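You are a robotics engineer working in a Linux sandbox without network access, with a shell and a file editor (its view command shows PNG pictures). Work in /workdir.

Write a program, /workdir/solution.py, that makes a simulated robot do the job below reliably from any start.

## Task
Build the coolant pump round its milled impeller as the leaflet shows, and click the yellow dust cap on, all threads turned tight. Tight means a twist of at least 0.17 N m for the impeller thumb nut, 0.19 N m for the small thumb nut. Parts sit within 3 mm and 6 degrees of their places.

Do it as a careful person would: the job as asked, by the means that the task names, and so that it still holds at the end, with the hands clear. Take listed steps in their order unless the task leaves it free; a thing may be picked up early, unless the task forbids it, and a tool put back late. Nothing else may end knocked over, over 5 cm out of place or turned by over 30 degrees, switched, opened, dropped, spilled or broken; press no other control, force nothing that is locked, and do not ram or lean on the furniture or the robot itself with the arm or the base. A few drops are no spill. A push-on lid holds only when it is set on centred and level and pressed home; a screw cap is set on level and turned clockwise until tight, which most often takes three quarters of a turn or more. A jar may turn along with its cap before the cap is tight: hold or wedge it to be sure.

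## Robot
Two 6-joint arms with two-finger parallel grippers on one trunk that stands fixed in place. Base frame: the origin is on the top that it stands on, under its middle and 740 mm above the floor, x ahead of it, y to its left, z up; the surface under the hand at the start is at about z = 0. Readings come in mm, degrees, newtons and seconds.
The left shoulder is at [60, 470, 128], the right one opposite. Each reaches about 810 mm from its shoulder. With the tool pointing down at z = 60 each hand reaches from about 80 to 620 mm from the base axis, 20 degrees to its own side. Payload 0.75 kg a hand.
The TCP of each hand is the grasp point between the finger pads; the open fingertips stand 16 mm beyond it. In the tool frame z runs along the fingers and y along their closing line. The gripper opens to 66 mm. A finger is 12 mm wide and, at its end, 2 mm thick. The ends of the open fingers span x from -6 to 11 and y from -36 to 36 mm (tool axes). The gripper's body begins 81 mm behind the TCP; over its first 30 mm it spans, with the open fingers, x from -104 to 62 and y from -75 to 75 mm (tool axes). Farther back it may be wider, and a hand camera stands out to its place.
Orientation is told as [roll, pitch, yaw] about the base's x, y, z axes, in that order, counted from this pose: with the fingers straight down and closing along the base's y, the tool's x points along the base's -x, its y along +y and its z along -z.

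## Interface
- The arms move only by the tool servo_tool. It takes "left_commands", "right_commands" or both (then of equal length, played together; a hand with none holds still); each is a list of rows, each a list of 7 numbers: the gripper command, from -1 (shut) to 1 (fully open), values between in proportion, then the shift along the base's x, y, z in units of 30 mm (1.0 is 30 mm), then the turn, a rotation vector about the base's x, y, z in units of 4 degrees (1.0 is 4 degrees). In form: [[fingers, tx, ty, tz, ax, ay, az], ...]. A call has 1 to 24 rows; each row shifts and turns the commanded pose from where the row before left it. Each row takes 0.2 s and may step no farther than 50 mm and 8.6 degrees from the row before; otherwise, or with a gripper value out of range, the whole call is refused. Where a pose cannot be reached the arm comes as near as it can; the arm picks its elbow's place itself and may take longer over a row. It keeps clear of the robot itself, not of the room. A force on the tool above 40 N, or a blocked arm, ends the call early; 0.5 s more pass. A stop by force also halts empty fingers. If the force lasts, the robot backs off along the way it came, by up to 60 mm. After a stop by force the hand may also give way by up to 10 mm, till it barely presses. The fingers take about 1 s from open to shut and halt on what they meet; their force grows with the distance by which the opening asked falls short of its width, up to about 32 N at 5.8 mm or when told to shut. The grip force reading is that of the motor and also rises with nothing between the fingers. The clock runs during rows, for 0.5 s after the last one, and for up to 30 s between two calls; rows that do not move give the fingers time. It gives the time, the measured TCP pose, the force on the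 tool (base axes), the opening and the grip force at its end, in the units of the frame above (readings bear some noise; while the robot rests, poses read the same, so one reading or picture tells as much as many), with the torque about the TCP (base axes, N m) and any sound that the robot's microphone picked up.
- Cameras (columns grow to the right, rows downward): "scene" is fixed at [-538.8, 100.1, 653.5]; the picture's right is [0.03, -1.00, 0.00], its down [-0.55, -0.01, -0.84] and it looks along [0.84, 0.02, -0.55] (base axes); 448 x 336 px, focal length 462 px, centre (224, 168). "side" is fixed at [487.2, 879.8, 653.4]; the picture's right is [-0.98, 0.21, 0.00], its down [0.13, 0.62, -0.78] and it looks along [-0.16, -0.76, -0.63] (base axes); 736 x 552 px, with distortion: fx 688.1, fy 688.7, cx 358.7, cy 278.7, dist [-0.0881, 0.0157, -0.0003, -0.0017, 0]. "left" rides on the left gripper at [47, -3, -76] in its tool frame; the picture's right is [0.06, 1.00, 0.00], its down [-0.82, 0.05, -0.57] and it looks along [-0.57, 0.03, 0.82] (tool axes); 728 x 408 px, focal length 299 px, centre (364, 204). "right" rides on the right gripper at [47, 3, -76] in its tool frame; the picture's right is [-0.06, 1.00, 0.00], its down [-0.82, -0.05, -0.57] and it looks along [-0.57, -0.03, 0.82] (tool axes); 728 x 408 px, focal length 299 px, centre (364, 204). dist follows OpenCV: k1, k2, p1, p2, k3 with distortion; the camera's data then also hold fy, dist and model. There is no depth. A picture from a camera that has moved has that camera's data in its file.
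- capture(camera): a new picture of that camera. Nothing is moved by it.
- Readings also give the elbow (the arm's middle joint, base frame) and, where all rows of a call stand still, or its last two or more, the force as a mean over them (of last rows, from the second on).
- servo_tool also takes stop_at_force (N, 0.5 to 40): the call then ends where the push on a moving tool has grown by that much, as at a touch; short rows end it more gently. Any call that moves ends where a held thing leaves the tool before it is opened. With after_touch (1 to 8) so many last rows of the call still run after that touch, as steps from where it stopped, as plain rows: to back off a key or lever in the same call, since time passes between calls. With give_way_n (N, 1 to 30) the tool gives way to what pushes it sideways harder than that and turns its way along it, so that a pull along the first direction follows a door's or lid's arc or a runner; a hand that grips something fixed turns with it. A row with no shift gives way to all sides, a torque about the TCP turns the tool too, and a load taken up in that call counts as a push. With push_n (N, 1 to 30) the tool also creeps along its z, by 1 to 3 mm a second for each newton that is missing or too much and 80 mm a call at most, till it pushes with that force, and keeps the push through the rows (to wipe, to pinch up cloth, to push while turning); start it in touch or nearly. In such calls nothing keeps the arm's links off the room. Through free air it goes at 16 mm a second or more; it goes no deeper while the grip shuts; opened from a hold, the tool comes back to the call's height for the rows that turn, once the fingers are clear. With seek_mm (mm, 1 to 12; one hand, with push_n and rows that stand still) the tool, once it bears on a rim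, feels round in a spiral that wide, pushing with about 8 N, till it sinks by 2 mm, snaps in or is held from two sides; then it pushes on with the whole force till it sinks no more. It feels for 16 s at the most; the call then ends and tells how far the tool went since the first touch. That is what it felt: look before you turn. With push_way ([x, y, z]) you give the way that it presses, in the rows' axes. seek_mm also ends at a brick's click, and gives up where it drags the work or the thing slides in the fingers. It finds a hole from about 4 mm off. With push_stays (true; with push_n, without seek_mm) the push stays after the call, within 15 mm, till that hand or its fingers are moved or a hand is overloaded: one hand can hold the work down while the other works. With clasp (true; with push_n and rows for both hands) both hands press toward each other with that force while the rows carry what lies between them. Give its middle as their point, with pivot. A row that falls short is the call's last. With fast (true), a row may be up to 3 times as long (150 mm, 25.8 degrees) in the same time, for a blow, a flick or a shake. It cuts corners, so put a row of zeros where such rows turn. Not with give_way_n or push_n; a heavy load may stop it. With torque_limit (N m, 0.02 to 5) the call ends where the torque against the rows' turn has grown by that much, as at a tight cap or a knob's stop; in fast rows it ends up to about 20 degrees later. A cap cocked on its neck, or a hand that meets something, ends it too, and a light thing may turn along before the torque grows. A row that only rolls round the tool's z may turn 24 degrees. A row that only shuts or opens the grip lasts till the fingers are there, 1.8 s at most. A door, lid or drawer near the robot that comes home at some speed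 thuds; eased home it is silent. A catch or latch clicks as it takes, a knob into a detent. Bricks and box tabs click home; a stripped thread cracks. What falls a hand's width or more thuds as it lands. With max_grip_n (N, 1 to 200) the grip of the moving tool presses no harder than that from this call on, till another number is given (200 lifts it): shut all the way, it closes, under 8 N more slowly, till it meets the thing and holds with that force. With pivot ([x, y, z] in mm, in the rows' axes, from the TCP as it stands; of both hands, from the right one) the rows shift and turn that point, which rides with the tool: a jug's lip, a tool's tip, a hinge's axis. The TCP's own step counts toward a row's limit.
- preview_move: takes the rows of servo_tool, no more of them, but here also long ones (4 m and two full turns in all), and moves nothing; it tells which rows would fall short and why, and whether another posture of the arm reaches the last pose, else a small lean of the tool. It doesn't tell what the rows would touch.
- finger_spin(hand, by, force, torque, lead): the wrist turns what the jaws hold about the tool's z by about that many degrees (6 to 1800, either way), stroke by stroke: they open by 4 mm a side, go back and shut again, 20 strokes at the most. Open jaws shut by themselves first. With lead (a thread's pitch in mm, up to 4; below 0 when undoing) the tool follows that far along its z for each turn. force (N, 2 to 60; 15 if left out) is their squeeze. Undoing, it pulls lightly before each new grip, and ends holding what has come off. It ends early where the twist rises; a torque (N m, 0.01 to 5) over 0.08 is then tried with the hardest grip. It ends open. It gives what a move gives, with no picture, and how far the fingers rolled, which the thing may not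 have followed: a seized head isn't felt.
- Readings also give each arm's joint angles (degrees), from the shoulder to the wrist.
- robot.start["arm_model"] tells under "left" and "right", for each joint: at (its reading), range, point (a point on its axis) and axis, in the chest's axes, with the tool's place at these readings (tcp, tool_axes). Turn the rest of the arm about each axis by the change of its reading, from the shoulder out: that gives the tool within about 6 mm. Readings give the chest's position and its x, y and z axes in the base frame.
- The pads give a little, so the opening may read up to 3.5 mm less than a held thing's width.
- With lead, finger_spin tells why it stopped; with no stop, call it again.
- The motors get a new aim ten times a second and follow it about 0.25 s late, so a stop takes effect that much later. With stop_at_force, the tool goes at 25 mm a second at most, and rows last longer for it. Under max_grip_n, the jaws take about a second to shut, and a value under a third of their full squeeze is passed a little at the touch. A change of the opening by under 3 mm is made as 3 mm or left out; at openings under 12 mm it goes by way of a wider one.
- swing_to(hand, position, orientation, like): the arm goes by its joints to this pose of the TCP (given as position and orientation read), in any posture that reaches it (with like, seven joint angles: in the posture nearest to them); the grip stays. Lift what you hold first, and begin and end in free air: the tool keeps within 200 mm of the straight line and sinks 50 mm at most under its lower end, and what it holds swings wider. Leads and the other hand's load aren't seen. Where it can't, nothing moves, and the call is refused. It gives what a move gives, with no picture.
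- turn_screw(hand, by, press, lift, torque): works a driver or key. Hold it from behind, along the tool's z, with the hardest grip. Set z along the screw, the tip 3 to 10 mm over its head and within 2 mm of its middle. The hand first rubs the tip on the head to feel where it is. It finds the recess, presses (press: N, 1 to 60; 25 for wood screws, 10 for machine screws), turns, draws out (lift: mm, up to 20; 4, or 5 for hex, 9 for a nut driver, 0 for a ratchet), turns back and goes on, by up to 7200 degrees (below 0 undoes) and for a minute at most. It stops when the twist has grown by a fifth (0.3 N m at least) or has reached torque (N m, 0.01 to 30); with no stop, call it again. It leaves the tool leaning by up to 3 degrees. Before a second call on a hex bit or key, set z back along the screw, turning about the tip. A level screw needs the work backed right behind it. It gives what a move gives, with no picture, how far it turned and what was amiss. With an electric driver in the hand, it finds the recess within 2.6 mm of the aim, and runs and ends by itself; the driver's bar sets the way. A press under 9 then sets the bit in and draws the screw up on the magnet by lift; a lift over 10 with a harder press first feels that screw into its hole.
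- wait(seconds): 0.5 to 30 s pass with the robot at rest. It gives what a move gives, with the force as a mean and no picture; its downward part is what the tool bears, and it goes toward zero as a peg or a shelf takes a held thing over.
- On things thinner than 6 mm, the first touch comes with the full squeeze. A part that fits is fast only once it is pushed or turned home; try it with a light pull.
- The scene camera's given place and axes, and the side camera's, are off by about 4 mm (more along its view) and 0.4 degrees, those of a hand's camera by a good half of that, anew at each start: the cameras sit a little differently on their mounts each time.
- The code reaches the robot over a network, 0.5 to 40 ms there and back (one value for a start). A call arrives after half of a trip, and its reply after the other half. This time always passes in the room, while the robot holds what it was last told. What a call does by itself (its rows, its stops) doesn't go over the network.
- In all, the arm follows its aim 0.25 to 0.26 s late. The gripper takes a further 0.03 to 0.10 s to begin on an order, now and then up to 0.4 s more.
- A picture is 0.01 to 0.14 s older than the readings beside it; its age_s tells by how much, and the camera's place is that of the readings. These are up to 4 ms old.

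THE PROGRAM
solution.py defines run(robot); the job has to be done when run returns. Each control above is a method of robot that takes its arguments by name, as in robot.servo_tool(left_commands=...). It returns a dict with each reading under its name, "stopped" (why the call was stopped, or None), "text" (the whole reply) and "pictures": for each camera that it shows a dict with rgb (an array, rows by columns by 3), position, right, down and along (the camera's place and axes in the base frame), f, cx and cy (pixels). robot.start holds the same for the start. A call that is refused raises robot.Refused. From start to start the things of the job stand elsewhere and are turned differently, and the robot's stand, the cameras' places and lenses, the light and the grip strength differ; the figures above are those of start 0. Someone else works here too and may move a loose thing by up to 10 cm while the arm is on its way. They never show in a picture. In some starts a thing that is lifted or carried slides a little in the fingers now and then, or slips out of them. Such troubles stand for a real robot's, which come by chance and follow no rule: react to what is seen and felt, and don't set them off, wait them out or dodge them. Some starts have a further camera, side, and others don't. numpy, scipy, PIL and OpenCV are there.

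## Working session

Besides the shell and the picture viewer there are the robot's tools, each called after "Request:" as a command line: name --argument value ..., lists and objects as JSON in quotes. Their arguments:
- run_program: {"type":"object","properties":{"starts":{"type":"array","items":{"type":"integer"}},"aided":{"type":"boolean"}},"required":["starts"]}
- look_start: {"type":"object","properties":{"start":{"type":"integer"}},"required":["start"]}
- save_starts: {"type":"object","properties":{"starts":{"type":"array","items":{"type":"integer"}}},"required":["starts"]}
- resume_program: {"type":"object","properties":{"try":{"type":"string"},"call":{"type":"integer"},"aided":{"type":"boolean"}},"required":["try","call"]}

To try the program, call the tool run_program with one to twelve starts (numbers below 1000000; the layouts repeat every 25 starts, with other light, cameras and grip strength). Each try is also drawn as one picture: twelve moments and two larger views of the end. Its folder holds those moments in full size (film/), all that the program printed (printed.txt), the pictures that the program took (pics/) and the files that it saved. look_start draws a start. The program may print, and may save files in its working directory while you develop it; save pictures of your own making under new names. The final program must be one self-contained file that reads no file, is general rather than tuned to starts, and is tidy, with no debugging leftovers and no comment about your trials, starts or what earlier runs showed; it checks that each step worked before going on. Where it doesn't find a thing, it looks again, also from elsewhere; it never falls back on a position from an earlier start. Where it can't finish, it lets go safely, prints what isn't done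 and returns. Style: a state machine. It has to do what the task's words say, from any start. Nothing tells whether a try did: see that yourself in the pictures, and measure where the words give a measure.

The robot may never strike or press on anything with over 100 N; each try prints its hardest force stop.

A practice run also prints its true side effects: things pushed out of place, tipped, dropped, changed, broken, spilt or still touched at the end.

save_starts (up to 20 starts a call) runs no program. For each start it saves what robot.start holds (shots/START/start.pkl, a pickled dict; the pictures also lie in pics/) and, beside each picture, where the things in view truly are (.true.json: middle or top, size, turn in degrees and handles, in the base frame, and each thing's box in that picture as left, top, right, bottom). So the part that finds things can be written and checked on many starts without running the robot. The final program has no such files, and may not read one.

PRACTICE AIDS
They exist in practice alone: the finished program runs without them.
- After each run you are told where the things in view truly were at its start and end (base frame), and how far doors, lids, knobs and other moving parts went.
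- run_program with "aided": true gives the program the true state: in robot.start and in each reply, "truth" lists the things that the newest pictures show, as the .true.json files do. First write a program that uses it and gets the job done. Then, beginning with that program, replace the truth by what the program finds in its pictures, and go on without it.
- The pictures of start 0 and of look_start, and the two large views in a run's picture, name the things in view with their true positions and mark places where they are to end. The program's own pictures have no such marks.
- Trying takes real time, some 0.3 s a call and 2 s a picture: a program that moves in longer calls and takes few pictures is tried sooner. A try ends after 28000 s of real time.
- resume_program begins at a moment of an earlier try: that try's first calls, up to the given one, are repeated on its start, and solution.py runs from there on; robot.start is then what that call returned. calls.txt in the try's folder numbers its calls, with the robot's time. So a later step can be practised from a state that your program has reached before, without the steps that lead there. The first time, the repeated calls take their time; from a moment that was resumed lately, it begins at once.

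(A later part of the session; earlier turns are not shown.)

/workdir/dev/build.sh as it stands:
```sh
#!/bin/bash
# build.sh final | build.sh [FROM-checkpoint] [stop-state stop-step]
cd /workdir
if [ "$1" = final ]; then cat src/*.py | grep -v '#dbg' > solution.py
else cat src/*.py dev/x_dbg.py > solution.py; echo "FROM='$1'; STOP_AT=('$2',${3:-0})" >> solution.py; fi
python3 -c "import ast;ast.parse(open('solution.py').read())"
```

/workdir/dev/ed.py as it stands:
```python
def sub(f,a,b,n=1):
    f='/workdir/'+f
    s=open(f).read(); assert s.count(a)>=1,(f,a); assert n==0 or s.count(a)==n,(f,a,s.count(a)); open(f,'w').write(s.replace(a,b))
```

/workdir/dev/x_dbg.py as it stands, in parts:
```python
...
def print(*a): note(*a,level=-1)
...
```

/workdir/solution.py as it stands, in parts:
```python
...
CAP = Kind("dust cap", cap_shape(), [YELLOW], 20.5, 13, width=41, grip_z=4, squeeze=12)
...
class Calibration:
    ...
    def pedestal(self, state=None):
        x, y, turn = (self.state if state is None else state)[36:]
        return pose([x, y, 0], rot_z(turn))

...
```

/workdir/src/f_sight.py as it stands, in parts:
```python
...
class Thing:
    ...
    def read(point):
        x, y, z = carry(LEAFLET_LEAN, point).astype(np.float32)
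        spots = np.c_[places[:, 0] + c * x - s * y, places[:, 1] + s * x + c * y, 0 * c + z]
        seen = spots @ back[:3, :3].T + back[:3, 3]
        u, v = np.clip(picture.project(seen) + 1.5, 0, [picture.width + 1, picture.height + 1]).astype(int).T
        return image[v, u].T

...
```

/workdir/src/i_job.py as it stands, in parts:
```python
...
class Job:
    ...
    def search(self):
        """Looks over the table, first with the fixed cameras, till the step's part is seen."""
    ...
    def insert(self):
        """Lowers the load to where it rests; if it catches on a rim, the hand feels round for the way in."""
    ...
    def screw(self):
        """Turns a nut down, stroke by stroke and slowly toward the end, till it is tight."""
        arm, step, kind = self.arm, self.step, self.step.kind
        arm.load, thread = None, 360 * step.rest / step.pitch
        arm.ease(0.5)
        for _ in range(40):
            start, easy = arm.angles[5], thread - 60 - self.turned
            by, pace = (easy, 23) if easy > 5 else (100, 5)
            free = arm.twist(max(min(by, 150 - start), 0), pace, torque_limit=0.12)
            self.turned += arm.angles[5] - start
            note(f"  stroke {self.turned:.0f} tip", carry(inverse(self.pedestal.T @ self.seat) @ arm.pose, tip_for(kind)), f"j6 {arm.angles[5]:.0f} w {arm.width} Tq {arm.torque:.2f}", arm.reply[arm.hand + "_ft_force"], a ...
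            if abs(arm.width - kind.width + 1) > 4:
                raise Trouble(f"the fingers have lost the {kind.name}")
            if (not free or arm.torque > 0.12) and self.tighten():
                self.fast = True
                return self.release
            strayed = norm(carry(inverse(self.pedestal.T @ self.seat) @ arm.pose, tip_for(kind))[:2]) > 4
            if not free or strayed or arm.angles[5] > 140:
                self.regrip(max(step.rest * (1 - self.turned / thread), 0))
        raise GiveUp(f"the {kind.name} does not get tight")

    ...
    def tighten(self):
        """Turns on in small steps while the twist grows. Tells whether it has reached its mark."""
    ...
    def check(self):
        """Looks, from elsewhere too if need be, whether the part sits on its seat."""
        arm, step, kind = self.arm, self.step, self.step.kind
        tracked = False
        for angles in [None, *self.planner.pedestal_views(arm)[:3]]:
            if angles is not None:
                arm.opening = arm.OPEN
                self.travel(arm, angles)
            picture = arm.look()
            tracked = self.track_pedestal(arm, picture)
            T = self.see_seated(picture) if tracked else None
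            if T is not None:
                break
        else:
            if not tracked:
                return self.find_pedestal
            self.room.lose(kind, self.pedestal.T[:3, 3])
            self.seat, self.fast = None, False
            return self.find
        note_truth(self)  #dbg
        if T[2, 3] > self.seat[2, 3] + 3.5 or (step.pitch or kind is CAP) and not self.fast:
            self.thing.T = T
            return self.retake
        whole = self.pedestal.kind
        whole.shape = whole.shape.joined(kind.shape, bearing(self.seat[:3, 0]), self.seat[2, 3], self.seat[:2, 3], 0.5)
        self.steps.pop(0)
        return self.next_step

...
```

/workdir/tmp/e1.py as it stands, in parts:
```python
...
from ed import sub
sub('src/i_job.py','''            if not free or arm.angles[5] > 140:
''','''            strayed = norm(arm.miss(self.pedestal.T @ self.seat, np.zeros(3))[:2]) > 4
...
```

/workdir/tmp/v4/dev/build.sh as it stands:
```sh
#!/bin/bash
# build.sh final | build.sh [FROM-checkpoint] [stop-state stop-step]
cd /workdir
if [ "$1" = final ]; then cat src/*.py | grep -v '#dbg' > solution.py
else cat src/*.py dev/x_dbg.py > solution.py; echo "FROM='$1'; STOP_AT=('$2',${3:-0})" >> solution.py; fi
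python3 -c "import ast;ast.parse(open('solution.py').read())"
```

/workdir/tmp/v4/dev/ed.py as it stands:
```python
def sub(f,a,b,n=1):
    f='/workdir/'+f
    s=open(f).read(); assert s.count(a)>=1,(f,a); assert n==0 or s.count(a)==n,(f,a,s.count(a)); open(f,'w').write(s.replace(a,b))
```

View /workdir/tmp/pins_041.png

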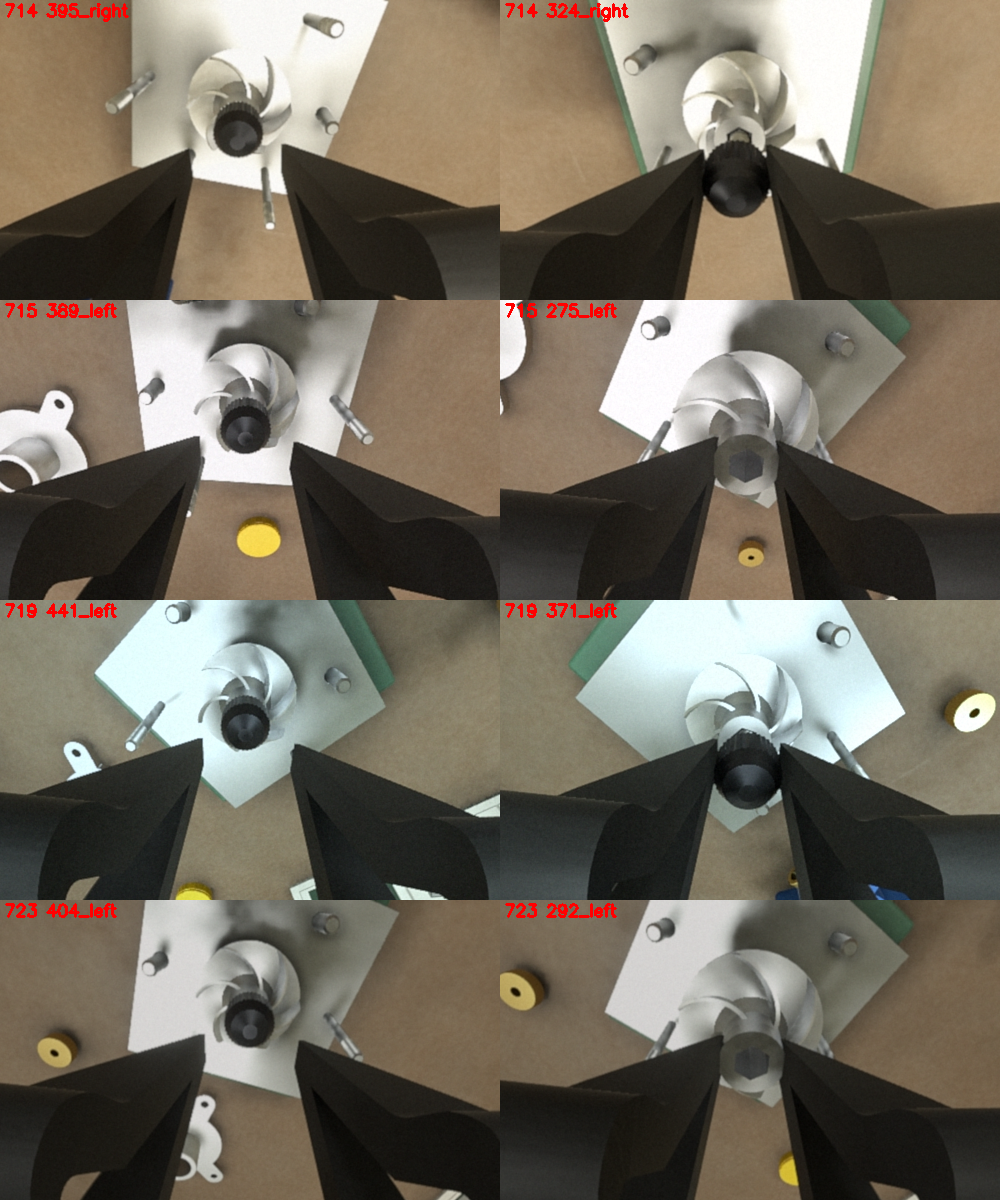

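```bash
cd /workdir && python3 - <<'EOF'
import glob,re,numpy as np
rows=[]
for d in sorted(glob.glob('runs/040_start*')):
    L=open(d+'/log.txt').read().splitlines()
    cur=None; out=[]
    for l in L:
        if '== screw' in l: cur=dict(name=l.split('== screw')[1].split('t=')[0].strip(),free=[],t=[],turn=0); out.append(cur)
        elif cur is not None and ' stroke ' in l:
            cur['free'].append(float(re.search(r'Tq (-?[\d.]+)',l)[1])); cur['turn']=int(re.search(r'stroke (\d+)',l)[1])
        elif cur is not None and 'tighten' in l: cur['t'].append(float(re.search(r'Tq (-?[\d.]+)',l)[1]))
    print(d[-3:],' | '.join(f"{c['name'][:3]} free {np.median(c['free'][:-1] or [np.nan]):.2f} end {max(c['t'] or [np.nan]):.2f} n{len(c['t'])} {c['turn']}" for c in out), '| snap',sum('snap' in l for l in L),'crack',sum('crack' in l for l in L))
EOF
grep -h SOUND runs/040_start*/log.txt | sed 's/^[^S]*//' | sort | uniq -c
```

```text
600 imp free 0.01 end 0.39 n2 2161 | sma free 0.06 end 0.37 n2 2171 | sma free 0.03 end 0.28 n3 2169 | sma free 0.05 end 0.28 n2 2180 | snap 1 crack 0
601 imp free 0.03 end 0.29 n31 2186 | sma free 0.04 end 0.31 n2 2172 | sma free 0.04 end 0.36 n3 2169 | sma free 0.03 end 0.31 n5 2163 | snap 1 crack 0
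602 imp free 0.06 end 0.34 n2 2176 | sma free 0.05 end 0.29 n3 2162 | sma free 0.03 end 0.32 n2 2184 | sma free 0.03 end 0.32 n2 2167 | snap 1 crack 0
603 imp free 0.02 end 0.31 n2 2160 | sma free 0.01 end 0.29 n3 2182 | sma free 0.03 end 0.30 n3 2181 | sma free 0.04 end 0.34 n2 2172 | snap 1 crack 0
604 imp free 0.05 end 0.33 n3 2169 | sma free 0.04 end 0.29 n2 2163 | sma free 0.07 end 0.31 n2 2167 | sma free 0.03 end 0.32 n2 2172 | snap 1 crack 0
605 imp free 0.03 end 0.26 n10 2213 | imp free nan end 0.34 n6 2218 | sma free 0.02 end 0.33 n3 2183 | sma free 0.01 end 0.33 n4 2164 | sma free 0.02 end 0.30 n4 2169 | snap 1 crack 0
606 imp free 0.02 end nan n0 2245 | imp free nan end 0.32 n15 2248 | sma free 0.03 end 0.30 n3 2178 | sma free 0.03 end 0.38 n2 2189 | sma free 0.04 end 0.29 n4 2156 | snap 1 crack 0
607 imp free 0.03 end 0.32 n2 2179 | sma free 0.03 end 0.29 n2 2178 | sma free 0.03 end 0.34 n2 2183 | sma free 0.01 end 0.31 n2 2177 | snap 1 crack 0
608 imp free 0.07 end 0.32 n2 2163 | sma free 0.03 end 0.30 n3 2159 | sma free 0.03 end 0.32 n3 2159 | sma free 0.02 end 0.35 n2 2172 | snap 1 crack 0
609 imp free 0.05 end 0.40 n3 2160 | sma free 0.04 end 0.32 n2 2183 | sma free 0.03 end 0.31 n2 2174 | sma free 0.03 end 0.40 n2 2182 | snap 1 crack 0
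610 imp free 0.05 end 0.29 n2 2167 | sma free 0.04 end 0.30 n2 2183 | sma free 0.03 end 0.29 n4 2153 | sma free 0.06 end 0.28 n2 2170 | snap 1 crack 0
611 imp free 0.01 end 0.32 n2 2167 | sma free 0.03 end 0.27 n3 2167 | sma free 0.01 end 0.37 n2 2165 | sma free 0.04 end 0.37 n2 2186 | snap 1 crack 0
     12 SOUND ['heard: snap']
```

```bash
cd /workdir && python3 - <<'EOF'
import glob,re
for d in sorted(glob.glob('runs/0[2-4]*_start*')):
    try: L=open(d+'/log.txt').read().splitlines()
    except: continue
    if 'def experiment' in open(d+'/solution.py').read(): continue
    st=None
    for i,l in enumerate(L):
        if ' == ' in l: st=l
        if 'slipped' in l:
            n=int(re.search(r'\[(\d+)\]',l)[1]); n0=int(re.search(r'\[(\d+)\]',st)[1])
            print(d[5:],st.split('== ')[1],'+',n-n0,'calls |',L[-1][-40:] if 'built' not in ''.join(L[-3:]) else 'built')
EOF
ls -d runs/0[2-4]*_start* | wc -l
```

```text
020_start214 align impeller thumb nut t=0 + 1 calls | 
020_start217 pick impeller thumb nut t=0 + 11 calls | built
020_start217 pick casing t=0 + 12 calls | built
025_start217 pick impeller thumb nut t=266 + 11 calls | 0 [307] == insert impeller thumb nut t=0
026_start320 pick bronze spacer t=0 + 12 calls | 992] Not done: small thumb nut, dust cap
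026_start320 pick small thumb nut t=0 + 12 calls | 992] Not done: small thumb nut, dust cap
026_start321 pick inlet cover t=0 + 12 calls | built
033_start401 align small thumb nut t=0 + 2 calls | built
033_start409 pick impeller t=0 + 12 calls | all thumb nut, small thumb nut, dust cap
033_start409 align impeller t=0 + 2 calls | all thumb nut, small thumb nut, dust cap
034_start500 align dowel pin t=0 + 6 calls | all thumb nut, small thumb nut, dust cap
034_start500 set_down dowel pin t=0 + 6 calls | all thumb nut, small thumb nut, dust cap
034_start501 align dowel pin t=0 + 6 calls | all thumb nut, small thumb nut, dust cap
034_start503 align impeller thumb nut t=0 + 6 calls | all thumb nut, small thumb nut, dust cap
034_start503 align inlet cover t=0 + 6 calls | all thumb nut, small thumb nut, dust cap
034_start505 align shaft seal t=0 + 6 calls | all thumb nut, small thumb nut, dust cap
034_start508 align bronze spacer t=0 + 6 calls | all thumb nut, small thumb nut, dust cap
034_start508 align dowel pin t=0 + 6 calls | all thumb nut, small thumb nut, dust cap
034_start509 align bronze spacer t=0 + 6 calls | all thumb nut, small thumb nut, dust cap
034_start509 align dowel pin t=0 + 6 calls | all thumb nut, small thumb nut, dust cap
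034_start514 align shaft seal t=0 + 6 calls | all thumb nut, small thumb nut, dust cap
034_start515 align shaft seal t=0 + 6 calls | built
034_start515 align impeller t=0 + 6 calls | built
034_start515 align impeller thumb nut t=0 + 6 calls | built
034_start515 align inlet cover t=0 + 6 calls | built
034_start518 align shaft seal t=0 + 6 calls | all thumb nut, small thumb nut, dust cap
034_start519 align casing t=0 + 6 calls | all thumb nut, small thumb nut, dust cap
034_start521 align bronze spacer t=0 + 6 calls | built
034_start521 align impeller thumb nut t=0 + 6 calls | built
034_start521 align small thumb nut t=0 + 6 calls | built
034_start521 align dust cap t=0 + 6 calls | built
034_start523 align dowel pin t=0 + 6 calls | all thumb nut, small thumb nut, dust cap
034_start523 align impeller t=0 + 6 calls | all thumb nut, small thumb nut, dust cap
034_start523 align impeller thumb nut t=0 + 6 calls | all thumb nut, small thumb nut, dust cap
034_start523 align inlet cover t=0 + 6 calls | all thumb nut, small thumb nut, dust cap
040_start600 pick impeller thumb nut t=0 + 11 calls | built
040_start608 pick small thumb nut t=0 + 11 calls | built
99
```

```bash
cd /workdir && python3 - <<'EOF'
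import sys; sys.path.insert(0,'dev')
from ed import sub
sub('src/i_job.py','''            if (not free or arm.torque > 0.12) and self.tighten():
                self.fast = True
''','''            if (not free or arm.torque > 0.12) and self.tighten():
                print(f"Tight: {kind.name}, {arm.torque:.2f} N m, {self.turned / 360:.1f} turns")
                self.fast = True
''')
sub('src/i_job.py','''        whole = self.pedestal.kind
''','''        if kind is CAP and arm.snapped:
            print("The cap has clicked on.")
        whole = self.pedestal.kind
''')
EOF
dev/build.sh && echo "NOSIDE=True" >> solution.py && tail -3 solution.py
```

```text
    finally: pickle.dump(CAMS,open('cams.pkl','wb')); pickle.dump(JOINTS,open('joints.pkl','wb')); _print('calls',SPY.n,'cpu',round(time.process_time()-t0))
FROM=''; STOP_AT=('',0)
NOSIDE=True
```

Request:
run_program --starts '[20824,20800,20801,20802,20803,20804,20805,20806,20807,20808,20809,20810]' --aided true

```text
start 20824: the program ran to its end; ended at 1083 s after 891 calls; force stops 0; side effects: none; picture: runs/042_start20824/film.png
truly, at the start (base frame, mm): shaft seal middle [200.0, 88.0, 5.0], turned -42.0 degrees; bronze spacer middle [204.0, 163.0, 5.0], turned -37.0 degrees; milled impeller middle [331.0, 361.0, 16.0], turned 168.0 degrees; dowel pin middle [317.0, -244.0, 24.0], turned -77.0 degrees; dowel pin middle [328.0, -293.0, 24.0], turned -77.0 degrees; pump casing middle [526.0, 267.0, 20.0], turned -12.0 degrees; inlet cover middle [293.0, -100.0, 19.0], turned -11.0 degrees; impeller thumb nut middle [293.0, 201.0, 11.0], turned 134.0 degrees; dust cap middle [515.0, -312.0, 7.0], turned -63.0 degrees; small thumb nut middle [486.0, -149.0, 8.0], turned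 36.0 degrees; small thumb nut middle [448.0, 157.0, 8.0], turned 90.0 degrees; small thumb nut middle [172.0, 236.0, 8.0], turned -20.0 degrees; pump pedestal middle [310.0, 80.0, 51.0], turned -90.0 degrees; dowel holder middle [322.0, -269.0, 10.0], turned -77.0 degrees; leaflet middle [678.0, -47.0, 133.0], turned -88.0 degrees
truly, at the end (base frame, mm): shaft seal middle [310.0, 80.0, 44.0], turned 62.0 degrees; bronze spacer middle [309.0, 80.0, 53.0], turned -38.0 degrees; milled impeller middle [310.0, 80.0, 73.0], turned 150.0 degrees; dowel pin middle [336.0, 125.0, 46.0], turned -60.0 degrees; dowel pin middle [258.0, 81.0, 46.0], turned -45.0 degrees; pump casing middle [311.0, 79.0, 60.0], turned -90.0 degrees; inlet cover middle [304.0, 91.0, 99.0], turned 30.0 degrees; impeller thumb nut middle [310.0, 80.0, 99.0], turned -180.0 degrees; dust cap middle [310.0, 80.0, 115.0], turned -18.0 degrees; small thumb nut middle [283.0, 34.0, 96.0], turned 140.0 degrees; small thumb nut middle [283.0, 126.0, 96.0], turned 119.0 degrees; small thumb nut middle [363.0, 80.0, 96.0], turned 22.0 degrees; dowel holder middle [322.0, -269.0, 10.0], turned -75.0 degrees; pump pedestal middle [310.0, 80.0, 51.0], turned -90.0 degrees
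[432] Tight: impeller thumb nut, 0.35 N m, 6.0 turns
[636] Tight: small thumb nut, 0.34 N m, 6.0 turns
[722] Tight: small thumb nut, 0.31 N m, 6.0 turns
[843] Tight: small thumb nut, 0.30 N m, 6.0 turns
[889] The cap has clicked on.
[891] The pump is built.
calls 891 cpu 150

start 20800: the program ran to its end; ended at 948 s after 786 calls; force stops 0; side effects: none; picture: runs/042_start20800/film.png
truly, at the start (base frame, mm): shaft seal middle [609.0, 191.0, 5.0], turned 0.0 degrees; bronze spacer middle [145.0, 35.0, 5.0], turned -26.0 degrees; milled impeller middle [306.0, 442.0, 16.0], turned -29.0 degrees; dowel pin middle [172.0, -135.0, 24.0], turned -101.0 degrees; dowel pin middle [162.0, -184.0, 24.0], turned -101.0 degrees; pump casing middle [511.0, 108.0, 20.0], turned -141.0 degrees; inlet cover middle [289.0, -71.0, 19.0], turned -121.0 degrees; impeller thumb nut middle [406.0, 254.0, 11.0], turned -31.0 degrees; dust cap middle [64.0, -91.0, 7.0], turned 64.0 degrees; small thumb nut middle [72.0, 71.0, 8.0], turned 156.0 degrees; small thumb nut middle [150.0, 179.0, 8.0], turned -86.0 degrees; small thumb nut middle [51.0, 225.0, 8.0], turned 68.0 degrees; leaflet middle [548.0, -122.0, 133.0], turned -135.0 degrees; pump pedestal middle [276.0, 120.0, 51.0], turned -135.0 degrees; dowel holder middle [167.0, -160.0, 10.0], turned -101.0 degrees
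truly, at the end (base frame, mm): shaft seal middle [276.0, 120.0, 44.0], turned -46.0 degrees; bronze spacer middle [276.0, 120.0, 53.0], turned -13.0 degrees; milled impeller middle [276.0, 120.0, 73.0], turned -76.0 degrees; dowel pin middle [326.0, 134.0, 46.0], turned -74.0 degrees; dowel pin middle [239.0, 157.0, 46.0], turned -75.0 degrees; pump casing middle [276.0, 118.0, 60.0], turned -135.0 degrees; inlet cover middle [285.0, 112.0, 99.0], turned -135.0 degrees; dust cap middle [276.0, 120.0, 115.0], turned 96.0 degrees; small thumb nut middle [289.0, 171.0, 96.0], turned -106.0 degrees; small thumb nut middle [313.0, 83.0, 96.0], turned -72.0 degrees; small thumb nut middle [225.0, 107.0, 96.0], turned 141.0 degrees; dowel holder middle [166.0, -160.0, 10.0], turned -101.0 degrees; pump pedestal middle [276.0, 120.0, 51.0], turned -135.0 degrees; leaflet middle [548.0, -122.0, 133.0], turned -135.0 degrees
[347] Tight: impeller thumb nut, 0.36 N m, 6.1 turns
[553] Tight: small thumb nut, 0.28 N m, 6.0 turns
[641] Tight: small thumb nut, 0.42 N m, 6.1 turns
[728] Tight: small thumb nut, 0.34 N m, 6.1 turns
[784] The cap has clicked on.
[786] The pump is built.
calls 786 cpu 99

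start 20801: the program ran to its end; ended at 955 s after 804 calls; force stops 0; side effects: none; picture: runs/042_start20801/film.png
truly, at the start (base frame, mm): shaft seal middle [285.0, 310.0, 5.0], turned 135.0 degrees; bronze spacer middle [364.0, 406.0, 5.0], turned -119.0 degrees; milled impeller middle [409.0, 349.0, 16.0], turned 99.0 degrees; dowel pin middle [153.0, -97.0, 24.0], turned -110.0 degrees; dowel pin middle [136.0, -144.0, 24.0], turned -110.0 degrees; pump casing middle [559.0, 285.0, 20.0], turned 41.0 degrees; inlet cover middle [77.0, 216.0, 19.0], turned -1.0 degrees; impeller thumb nut middle [355.0, 502.0, 11.0], turned -47.0 degrees; dust cap middle [26.0, -174.0, 7.0], turned -151.0 degrees; small thumb nut middle [105.0, 38.0, 8.0], turned 61.0 degrees; small thumb nut middle [357.0, 16.0, 8.0], turned -138.0 degrees; small thumb nut middle [229.0, -24.0, 8.0], turned 58.0 degrees; pump pedestal middle [276.0, 120.0, 51.0], turned -135.0 degrees; leaflet middle [497.0, -170.0, 133.0], turned -137.0 degrees
truly, at the end (base frame, mm): shaft seal middle [276.0, 120.0, 45.0], turned 105.0 degrees; bronze spacer middle [276.0, 120.0, 53.0], turned -167.0 degrees; milled impeller middle [276.0, 120.0, 73.0], turned 44.0 degrees; dowel pin middle [239.0, 157.0, 46.0], turned -90.0 degrees; dowel pin middle [326.0, 134.0, 46.0], turned -91.0 degrees; pump casing middle [275.0, 118.0, 60.0], turned -135.0 degrees; inlet cover middle [279.0, 132.0, 99.0], turned -16.0 degrees; impeller thumb nut middle [276.0, 120.0, 99.0], turned -74.0 degrees; dust cap middle [276.0, 120.0, 115.0], turned -118.0 degrees; small thumb nut middle [313.0, 83.0, 96.0], turned 101.0 degrees; small thumb nut middle [225.0, 107.0, 96.0], turned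 -68.0 degrees; small thumb nut middle [289.0, 171.0, 96.0], turned 124.0 degrees; pump pedestal middle [276.0, 120.0, 51.0], turned -135.0 degrees; dowel holder middle [144.0, -120.0, 10.0], turned -111.0 degrees; leaflet middle [497.0, -170.0, 133.0], turned -137.0 degrees
[227] Trouble: the impeller has slipped out of the fingers
[374] Tight: impeller thumb nut, 0.27 N m, 6.1 turns
[552] Tight: small thumb nut, 0.34 N m, 6.0 turns
[654] Tight: small thumb nut, 0.47 N m, 6.0 turns
[740] Tight: small thumb nut, 0.39 N m, 6.0 turns
[802] The cap has clicked on.
[804] The pump is built.
calls 804 cpu 88

start 20802: the program ran to its end; ended at 992 s after 830 calls; force stops 0; side effects: none; picture: runs/042_start20802/film.png
truly, at the start (base frame, mm): shaft seal middle [190.0, 165.0, 5.0], turned -83.0 degrees; bronze spacer middle [348.0, 338.0, 5.0], turned -42.0 degrees; milled impeller middle [281.0, 312.0, 16.0], turned -8.0 degrees; dowel pin middle [12.0, -164.0, 24.0], turned -121.0 degrees; dowel pin middle [-14.0, -207.0, 24.0], turned -121.0 degrees; pump casing middle [493.0, 112.0, 20.0], turned 144.0 degrees; inlet cover middle [145.0, -86.0, 19.0], turned -121.0 degrees; impeller thumb nut middle [266.0, 198.0, 11.0], turned -41.0 degrees; dust cap middle [119.0, -267.0, 7.0], turned 115.0 degrees; small thumb nut middle [136.0, 72.0, 8.0], turned -46.0 degrees; small thumb nut middle [71.0, 60.0, 8.0], turned 123.0 degrees; small thumb nut middle [450.0, -59.0, 8.0], turned 111.0 degrees; pump pedestal middle [276.0, 49.0, 51.0], turned -135.0 degrees; leaflet middle [583.0, -119.0, 133.0], turned -134.0 degrees; dowel holder middle [-1.0, -185.0, 10.0], turned -121.0 degrees
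truly, at the end (base frame, mm): shaft seal middle [276.0, 49.0, 44.0], turned -81.0 degrees; bronze spacer middle [276.0, 49.0, 53.0], turned -87.0 degrees; milled impeller middle [276.0, 49.0, 73.0], turned -16.0 degrees; dowel pin middle [239.0, 86.0, 46.0], turned -152.0 degrees; pump casing middle [275.0, 47.0, 60.0], turned -135.0 degrees; inlet cover middle [285.0, 40.0, 99.0], turned -135.0 degrees; impeller thumb nut middle [276.0, 49.0, 99.0], turned -7.0 degrees; dust cap middle [276.0, 49.0, 115.0], turned 116.0 degrees; small thumb nut middle [313.0, 12.0, 96.0], turned -32.0 degrees; small thumb nut middle [290.0, 101.0, 96.0], turned -164.0 degrees; small thumb nut middle [225.0, 36.0, 96.0], turned 95.0 degrees; dowel holder middle [-1.0, -186.0, 10.0], turned -120.0 degrees; pump pedestal middle [276.0, 49.0, 51.0], turned -135.0 degrees
[251] Trouble: the impeller has slipped out of the fingers
[389] Tight: impeller thumb nut, 0.32 N m, 6.0 turns
[587] Tight: small thumb nut, 0.34 N m, 6.1 turns
[673] Tight: small thumb nut, 0.38 N m, 6.1 turns
[781] Tight: small thumb nut, 0.33 N m, 6.1 turns
[828] The cap has clicked on.
[830] The pump is built.
calls 830 cpu 111

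start 20803: the program ran to its end; ended at 951 s after 813 calls; force stops 0; side effects: none; picture: runs/042_start20803/film.png
truly, at the start (base frame, mm): shaft seal middle [318.0, 396.0, 5.0], turned -146.0 degrees; bronze spacer middle [399.0, 24.0, 5.0], turned 161.0 degrees; milled impeller middle [530.0, 250.0, 16.0], turned 62.0 degrees; dowel pin middle [158.0, -93.0, 24.0], turned -121.0 degrees; dowel pin middle [133.0, -136.0, 24.0], turned -121.0 degrees; pump casing middle [425.0, 174.0, 20.0], turned -139.0 degrees; inlet cover middle [221.0, -250.0, 19.0], turned 48.0 degrees; impeller thumb nut middle [387.0, 313.0, 11.0], turned 127.0 degrees; dust cap middle [-44.0, -158.0, 7.0], turned 61.0 degrees; small thumb nut middle [23.0, -218.0, 8.0], turned -119.0 degrees; small thumb nut middle [157.0, 93.0, 8.0], turned 14.0 degrees; small thumb nut middle [166.0, -343.0, 8.0], turned -122.0 degrees; pump pedestal middle [276.0, 49.0, 51.0], turned -135.0 degrees; dowel holder middle [145.0, -115.0, 10.0], turned -121.0 degrees; leaflet middle [556.0, -76.0, 133.0], turned -145.0 degrees
truly, at the end (base frame, mm): shaft seal middle [276.0, 49.0, 45.0], turned 168.0 degrees; bronze spacer middle [276.0, 50.0, 53.0], turned 131.0 degrees; milled impeller middle [276.0, 49.0, 73.0], turned 43.0 degrees; dowel pin middle [326.0, 63.0, 46.0], turned -105.0 degrees; dowel pin middle [239.0, 87.0, 46.0], turned -121.0 degrees; pump casing middle [275.0, 48.0, 60.0], turned -135.0 degrees; inlet cover middle [263.0, 47.0, 99.0], turned 105.0 degrees; impeller thumb nut middle [276.0, 50.0, 99.0], turned 131.0 degrees; dust cap middle [275.0, 50.0, 115.0], turned 30.0 degrees; small thumb nut middle [289.0, 101.0, 96.0], turned 0.0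 degrees; small thumb nut middle [313.0, 12.0, 96.0], turned 72.0 degrees; small thumb nut middle [225.0, 36.0, 96.0], turned -18.0 degrees; dowel holder middle [145.0, -115.0, 10.0], turned -120.0 degrees; pump pedestal middle [276.0, 50.0, 51.0], turned -135.0 degrees
[345] Tight: impeller thumb nut, 0.30 N m, 6.0 turns
[537] Tight: small thumb nut, 0.31 N m, 6.1 turns
[662] Tight: small thumb nut, 0.33 N m, 6.0 turns
[761] Tight: small thumb nut, 0.35 N m, 6.0 turns
[811] The cap has clicked on.
[813] The pump is built.
calls 813 cpu 81

start 20804: the program ran to its end; ended at 902 s after 786 calls; force stops 0; side effects: none; picture: runs/042_start20804/film.png
truly, at the start (base frame, mm): shaft seal middle [69.0, 53.0, 5.0], turned -55.0 degrees; bronze spacer middle [287.0, 258.0, 5.0], turned -63.0 degrees; milled impeller middle [587.0, 138.0, 16.0], turned 118.0 degrees; dowel pin middle [62.0, -79.0, 24.0], turned -140.0 degrees; dowel pin middle [24.0, -111.0, 24.0], turned -140.0 degrees; pump casing middle [447.0, 217.0, 20.0], turned -64.0 degrees; inlet cover middle [210.0, -137.0, 19.0], turned 117.0 degrees; impeller thumb nut middle [177.0, 265.0, 11.0], turned 73.0 degrees; dust cap middle [75.0, -182.0, 7.0], turned -60.0 degrees; small thumb nut middle [252.0, 189.0, 8.0], turned -114.0 degrees; small thumb nut middle [273.0, -273.0, 8.0], turned 121.0 degrees; small thumb nut middle [122.0, 2.0, 8.0], turned 66.0 degrees; pump pedestal middle [276.0, 49.0, 51.0], turned -135.0 degrees; leaflet middle [572.0, -205.0, 133.0], turned -136.0 degrees; dowel holder middle [43.0, -95.0, 10.0], turned -140.0 degrees
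truly, at the end (base frame, mm): shaft seal middle [276.0, 49.0, 44.0], turned -147.0 degrees; bronze spacer middle [275.0, 50.0, 53.0], turned -79.0 degrees; milled impeller middle [276.0, 49.0, 73.0], turned 104.0 degrees; dowel pin middle [326.0, 63.0, 46.0], turned -120.0 degrees; dowel pin middle [239.0, 86.0, 46.0], turned -165.0 degrees; pump casing middle [276.0, 48.0, 60.0], turned -135.0 degrees; inlet cover middle [278.0, 62.0, 99.0], turned -15.0 degrees; impeller thumb nut middle [276.0, 50.0, 99.0], turned 120.0 degrees; dust cap middle [275.0, 50.0, 115.0], turned -77.0 degrees; small thumb nut middle [289.0, 101.0, 96.0], turned -89.0 degrees; small thumb nut middle [225.0, 36.0, 96.0], turned -108.0 degrees; small thumb nut middle [313.0, 12.0, 96.0], turned 122.0 degrees; pump pedestal middle [276.0, 50.0, 51.0], turned -135.0 degrees; dowel holder middle [42.0, -95.0, 10.0], turned -140.0 degrees; leaflet middle [572.0, -205.0, 133.0], turned -136.0 degrees
[346] Tight: impeller thumb nut, 0.32 N m, 6.0 turns
[538] Tight: small thumb nut, 0.33 N m, 6.0 turns
[625] Tight: small thumb nut, 0.36 N m, 6.0 turns
[722] Tight: small thumb nut, 0.37 N m, 6.0 turns
[784] The cap has clicked on.
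[786] The pump is built.
calls 786 cpu 67

start 20805: the program ran to its end; ended at 1159 s after 995 calls; force stops 0; side effects: none; picture: runs/042_start20805/film.png
truly, at the start (base frame, mm): shaft seal middle [155.0, 83.0, 5.0], turned -108.0 degrees; bronze spacer middle [302.0, 204.0, 5.0], turned -140.0 degrees; milled impeller middle [567.0, 344.0, 16.0], turned 26.0 degrees; dowel pin middle [72.0, -86.0, 24.0], turned -150.0 degrees; dowel pin middle [29.0, -111.0, 24.0], turned -150.0 degrees; pump casing middle [447.0, 125.0, 20.0], turned -148.0 degrees; inlet cover middle [218.0, -160.0, 19.0], turned 33.0 degrees; impeller thumb nut middle [512.0, 245.0, 11.0], turned -142.0 degrees; dust cap middle [-101.0, -232.0, 7.0], turned -60.0 degrees; small thumb nut middle [130.0, -231.0, 8.0], turned -75.0 degrees; small thumb nut middle [150.0, 147.0, 8.0], turned -58.0 degrees; small thumb nut middle [155.0, -367.0, 8.0], turned 24.0 degrees; pump pedestal middle [276.0, 49.0, 51.0], turned -135.0 degrees; dowel holder middle [51.0, -99.0, 10.0], turned -150.0 degrees; leaflet middle [587.0, -129.0, 133.0], turned -141.0 degrees
truly, at the end (base frame, mm): shaft seal middle [276.0, 50.0, 44.0], turned -107.0 degrees; bronze spacer middle [276.0, 50.0, 53.0], turned -159.0 degrees; milled impeller middle [276.0, 49.0, 73.0], turned -22.0 degrees; dowel pin middle [326.0, 63.0, 46.0], turned -118.0 degrees; dowel pin middle [239.0, 86.0, 46.0], turned -120.0 degrees; pump casing middle [274.0, 48.0, 60.0], turned -135.0 degrees; inlet cover middle [285.0, 41.0, 99.0], turned -135.0 degrees; impeller thumb nut middle [276.0, 49.0, 99.0], turned -127.0 degrees; dust cap middle [276.0, 50.0, 115.0], turned -120.0 degrees; small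 thumb nut middle [313.0, 12.0, 96.0], turned -18.0 degrees; small thumb nut middle [290.0, 101.0, 96.0], turned -14.0 degrees; small thumb nut middle [225.0, 36.0, 96.0], turned 147.0 degrees; pump pedestal middle [276.0, 49.0, 51.0], turned -135.0 degrees; dowel holder middle [48.0, -99.0, 10.0], turned -148.0 degrees
[451] Trouble: the fingers have lost the impeller thumb nut
[507] Tight: impeller thumb nut, 0.26 N m, 6.4 turns
[726] Tight: small thumb nut, 0.32 N m, 6.1 turns
[813] Tight: small thumb nut, 0.27 N m, 6.0 turns
[947] Tight: small thumb nut, 0.31 N m, 6.0 turns
[993] The cap has clicked on.
[995] The pump is built.
calls 995 cpu 144

start 20806: the program ran to its end; ended at 1006 s after 831 calls; force stops 0; side effects: none; picture: runs/042_start20806/film.png
truly, at the start (base frame, mm): shaft seal middle [415.0, 177.0, 5.0], turned -171.0 degrees; bronze spacer middle [217.0, 213.0, 5.0], turned 95.0 degrees; milled impeller middle [537.0, 288.0, 16.0], turned -122.0 degrees; dowel pin middle [7.0, -110.0, 24.0], turned -113.0 degrees; dowel pin middle [-13.0, -156.0, 24.0], turned -113.0 degrees; pump casing middle [388.0, 387.0, 20.0], turned 165.0 degrees; inlet cover middle [204.0, -184.0, 19.0], turned -54.0 degrees; impeller thumb nut middle [107.0, 248.0, 11.0], turned -141.0 degrees; dust cap middle [-37.0, -356.0, 7.0], turned -172.0 degrees; small thumb nut middle [42.0, -279.0, 8.0], turned -110.0 degrees; small thumb nut middle [206.0, 144.0, 8.0], turned 19.0 degrees; small thumb nut middle [321.0, 168.0, 8.0], turned -108.0 degrees; leaflet middle [535.0, -145.0, 133.0], turned -128.0 degrees
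truly, at the end (base frame, mm): shaft seal middle [239.0, 13.0, 44.0], turned 162.0 degrees; bronze spacer middle [240.0, 13.0, 53.0], turned 95.0 degrees; milled impeller middle [240.0, 13.0, 73.0], turned -137.0 degrees; dowel pin middle [290.0, 27.0, 46.0], turned -108.0 degrees; dowel pin middle [202.0, 49.0, 46.0], turned -136.0 degrees; pump casing middle [239.0, 11.0, 60.0], turned -134.0 degrees; inlet cover middle [243.0, 25.0, 99.0], turned -14.0 degrees; impeller thumb nut middle [240.0, 13.0, 99.0], turned -78.0 degrees; dust cap middle [240.0, 13.0, 115.0], turned -90.0 degrees; small thumb nut middle [189.0, -2.0, 96.0], turned 12.0 degrees; small thumb nut middle [278.0, -24.0, 96.0], turned 50.0 degrees; small thumb nut middle [252.0, 64.0, 96.0], turned -93.0 degrees; dowel holder middle [-3.0, -133.0, 10.0], turned -113.0 degrees; pump pedestal middle [240.0, 13.0, 51.0], turned -134.0 degrees; leaflet middle [535.0, -145.0, 133.0], turned -128.0 degrees
[377] Tight: impeller thumb nut, 0.30 N m, 6.1 turns
[596] Tight: small thumb nut, 0.29 N m, 6.0 turns
[685] Tight: small thumb nut, 0.33 N m, 6.1 turns
[785] Tight: small thumb nut, 0.32 N m, 6.0 turns
[828] The cap has clicked on.
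[831] The pump is built.
calls 831 cpu 122

start 20807: the program ran to its end; ended at 1026 s after 844 calls; force stops 0; side effects: none; picture: runs/042_start20807/film.png
truly, at the start (base frame, mm): shaft seal middle [387.0, 272.0, 5.0], turned -11.0 degrees; bronze spacer middle [109.0, 99.0, 5.0], turned -153.0 degrees; milled impeller middle [546.0, 375.0, 16.0], turned -17.0 degrees; dowel pin middle [91.0, -169.0, 24.0], turned -143.0 degrees; dowel pin middle [51.0, -199.0, 24.0], turned -143.0 degrees; pump casing middle [501.0, 86.0, 20.0], turned -114.0 degrees; inlet cover middle [272.0, -156.0, 19.0], turned -140.0 degrees; impeller thumb nut middle [403.0, 178.0, 11.0], turned 13.0 degrees; dust cap middle [-33.0, -104.0, 7.0], turned 17.0 degrees; small thumb nut middle [328.0, -62.0, 8.0], turned -47.0 degrees; small thumb nut middle [87.0, -268.0, 8.0], turned -126.0 degrees; small thumb nut middle [-54.0, -204.0, 8.0], turned 158.0 degrees; pump pedestal middle [276.0, 50.0, 51.0], turned -135.0 degrees; leaflet middle [565.0, -203.0, 133.0], turned -136.0 degrees; dowel holder middle [71.0, -184.0, 10.0], turned -143.0 degrees
truly, at the end (base frame, mm): shaft seal middle [275.0, 50.0, 44.0], turned -43.0 degrees; bronze spacer middle [276.0, 50.0, 53.0], turned -125.0 degrees; milled impeller middle [276.0, 50.0, 73.0], turned -77.0 degrees; dowel pin middle [326.0, 63.0, 46.0], turned -163.0 degrees; dowel pin middle [239.0, 87.0, 46.0], turned -177.0 degrees; pump casing middle [274.0, 48.0, 60.0], turned -135.0 degrees; inlet cover middle [263.0, 47.0, 99.0], turned 105.0 degrees; impeller thumb nut middle [276.0, 50.0, 99.0], turned 41.0 degrees; dust cap middle [275.0, 50.0, 115.0], turned -43.0 degrees; small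 thumb nut middle [289.0, 101.0, 96.0], turned 22.0 degrees; small thumb nut middle [225.0, 36.0, 96.0], turned -7.0 degrees; small thumb nut middle [313.0, 12.0, 96.0], turned 152.0 degrees; dowel holder middle [71.0, -186.0, 10.0], turned -143.0 degrees; pump pedestal middle [276.0, 50.0, 51.0], turned -135.0 degrees; leaflet middle [565.0, -203.0, 133.0], turned -136.0 degrees
[357] Tight: impeller thumb nut, 0.37 N m, 6.1 turns
[576] Tight: small thumb nut, 0.32 N m, 6.1 turns
[695] Tight: small thumb nut, 0.39 N m, 6.0 turns
[793] Tight: small thumb nut, 0.30 N m, 6.0 turns
[842] The cap has clicked on.
[844] The pump is built.
calls 844 cpu 109

start 20808: the program ran to its end; ended at 905 s after 770 calls; force stops 0; side effects: none; picture: runs/042_start20808/film.png
truly, at the start (base frame, mm): shaft seal middle [355.0, 224.0, 5.0], turned 111.0 degrees; bronze spacer middle [509.0, 402.0, 5.0], turned 137.0 degrees; milled impeller middle [175.0, 279.0, 16.0], turned -170.0 degrees; dowel pin middle [123.0, -166.0, 24.0], turned -162.0 degrees; dowel pin middle [76.0, -181.0, 24.0], turned -162.0 degrees; pump casing middle [502.0, 153.0, 20.0], turned 9.0 degrees; inlet cover middle [223.0, -95.0, 19.0], turned 121.0 degrees; impeller thumb nut middle [418.0, 295.0, 11.0], turned -97.0 degrees; dust cap middle [0.0, -104.0, 7.0], turned 126.0 degrees; small thumb nut middle [41.0, 101.0, 8.0], turned -83.0 degrees; small thumb nut middle [139.0, 209.0, 8.0], turned 10.0 degrees; small thumb nut middle [345.0, 21.0, 8.0], turned -82.0 degrees; pump pedestal middle [276.0, 120.0, 51.0], turned -135.0 degrees; leaflet middle [589.0, -112.0, 133.0], turned -132.0 degrees; dowel holder middle [99.0, -174.0, 10.0], turned -162.0 degrees
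truly, at the end (base frame, mm): shaft seal middle [276.0, 120.0, 44.0], turned 65.0 degrees; bronze spacer middle [276.0, 120.0, 53.0], turned 71.0 degrees; milled impeller middle [276.0, 120.0, 73.0], turned -137.0 degrees; dowel pin middle [239.0, 157.0, 46.0], turned -135.0 degrees; dowel pin middle [326.0, 134.0, 46.0], turned -120.0 degrees; pump casing middle [275.0, 119.0, 60.0], turned -135.0 degrees; inlet cover middle [264.0, 117.0, 99.0], turned 105.0 degrees; impeller thumb nut middle [276.0, 120.0, 99.0], turned -83.0 degrees; dust cap middle [276.0, 120.0, 115.0], turned -175.0 degrees; small thumb nut middle [289.0, 171.0, 96.0], turned 46.0 degrees; small thumb nut middle [313.0, 83.0, 96.0], turned 20.0 degrees; small thumb nut middle [224.0, 107.0, 96.0], turned -68.0 degrees; dowel holder middle [98.0, -174.0, 10.0], turned -163.0 degrees; pump pedestal middle [276.0, 120.0, 51.0], turned -135.0 degrees
[354] Trouble: the fingers have lost the impeller thumb nut
[374] Tight: impeller thumb nut, 0.29 N m, 6.2 turns
[548] Tight: small thumb nut, 0.26 N m, 6.0 turns
[636] Tight: small thumb nut, 0.28 N m, 6.0 turns
[723] Tight: small thumb nut, 0.32 N m, 6.0 turns
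[768] The cap has clicked on.
[770] The pump is built.
calls 770 cpu 77

start 20809: the program ran to its end; ended at 572 s after 513 calls; force stops 0; side effects: pm cover is still touched; picture: runs/042_start20809/film.png
truly, at the start (base frame, mm): shaft seal middle [502.0, 465.0, 5.0], turned 77.0 degrees; bronze spacer middle [264.0, 401.0, 5.0], turned -66.0 degrees; milled impeller middle [365.0, 480.0, 16.0], turned -174.0 degrees; pump casing middle [415.0, 213.0, 20.0], turned 47.0 degrees; inlet cover middle [154.0, -261.0, 19.0], turned 146.0 degrees; impeller thumb nut middle [592.0, 230.0, 11.0], turned -113.0 degrees; dust cap middle [120.0, 82.0, 7.0], turned -142.0 degrees; small thumb nut middle [225.0, 242.0, 8.0], turned 62.0 degrees; small thumb nut middle [166.0, -10.0, 8.0], turned 27.0 degrees; small thumb nut middle [-131.0, -21.0, 8.0], turned -32.0 degrees; pump pedestal middle [276.0, 120.0, 51.0], turned -135.0 degrees; leaflet middle [471.0, -145.0, 133.0], turned -136.0 degrees
truly, at the end (base frame, mm): shaft seal middle [276.0, 120.0, 44.0], turned 15.0 degrees; bronze spacer middle [276.0, 120.0, 53.0], turned -114.0 degrees; milled impeller middle [276.0, 120.0, 73.0], turned 160.0 degrees; dowel pin middle [239.0, 157.0, 46.0], turned -121.0 degrees; pump casing middle [275.0, 119.0, 60.0], turned -135.0 degrees; inlet cover middle [200.0, -337.0, 231.0], turned 120.0 degrees; impeller thumb nut middle [276.0, 120.0, 99.0], turned -118.0 degrees; dust cap middle [120.0, 82.0, 7.0], turned -142.0 degrees; small thumb nut middle [225.0, 242.0, 8.0], turned 62.0 degrees; small thumb nut middle [166.0, -10.0, 8.0], turned 27.0 degrees; small thumb nut middle [-131.0, -21.0, 8.0], turned -32.0 degrees; pump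 pedestal middle [276.0, 120.0, 51.0], turned -135.0 degrees; dowel holder middle [184.0, -94.0, 10.0], turned -126.0 degrees; leaflet middle [471.0, -145.0, 133.0], turned -136.0 degrees
[431] Tight: impeller thumb nut, 0.36 N m, 6.1 turns
[510] Giving up: there is no free place on the table
[513] Not done: inlet cover, small thumb nut, small thumb nut, small thumb nut, dust cap
calls 513 cpu 87

start 20810: the program ran to its end; ended at 925 s after 807 calls; force stops 0; side effects: none; picture: runs/042_start20810/film.png
truly, at the start (base frame, mm): shaft seal middle [191.0, 152.0, 5.0], turned -79.0 degrees; bronze spacer middle [424.0, 258.0, 5.0], turned 176.0 degrees; milled impeller middle [358.0, 331.0, 16.0], turned 137.0 degrees; dowel pin middle [154.0, -219.0, 24.0], turned -160.0 degrees; dowel pin middle [107.0, -237.0, 24.0], turned -160.0 degrees; pump casing middle [541.0, 59.0, 20.0], turned -51.0 degrees; inlet cover middle [379.0, -124.0, 19.0], turned -122.0 degrees; impeller thumb nut middle [311.0, 224.0, 11.0], turned 82.0 degrees; dust cap middle [117.0, -48.0, 7.0], turned -74.0 degrees; small thumb nut middle [392.0, 213.0, 8.0], turned -49.0 degrees; small thumb nut middle [-45.0, -219.0, 8.0], turned -45.0 degrees; small thumb nut middle [139.0, 109.0, 8.0], turned 10.0 degrees; pump pedestal middle [276.0, 49.0, 51.0], turned -135.0 degrees; leaflet middle [599.0, -182.0, 133.0], turned -137.0 degrees; dowel holder middle [130.0, -228.0, 10.0], turned -160.0 degrees
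truly, at the end (base frame, mm): shaft seal middle [276.0, 50.0, 45.0], turned -78.0 degrees; bronze spacer middle [276.0, 49.0, 53.0], turned 114.0 degrees; milled impeller middle [276.0, 49.0, 73.0], turned 103.0 degrees; dowel pin middle [326.0, 63.0, 46.0], turned -150.0 degrees; dowel pin middle [239.0, 86.0, 46.0], turned -168.0 degrees; pump casing middle [274.0, 47.0, 60.0], turned -135.0 degrees; inlet cover middle [284.0, 40.0, 99.0], turned -135.0 degrees; impeller thumb nut middle [276.0, 49.0, 99.0], turned 117.0 degrees; dust cap middle [276.0, 49.0, 115.0], turned -60.0 degrees; small thumb nut middle [225.0, 36.0, 96.0], turned -36.0 degrees; small thumb nut middle [313.0, 12.0, 96.0], turned 15.0 degrees; small thumb nut middle [289.0, 101.0, 96.0], turned 142.0 degrees; dowel holder middle [130.0, -228.0, 10.0], turned -159.0 degrees; pump pedestal middle [276.0, 49.0, 51.0], turned -135.0 degrees; leaflet middle [599.0, -182.0, 133.0], turned -137.0 degrees
[361] Tight: impeller thumb nut, 0.30 N m, 6.0 turns
[588] Tight: small thumb nut, 0.32 N m, 6.1 turns
[677] Tight: small thumb nut, 0.32 N m, 6.0 turns
[763] Tight: small thumb nut, 0.31 N m, 6.0 turns
[805] The cap has clicked on.
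[807] The pump is built.
calls 807 cpu 75
```

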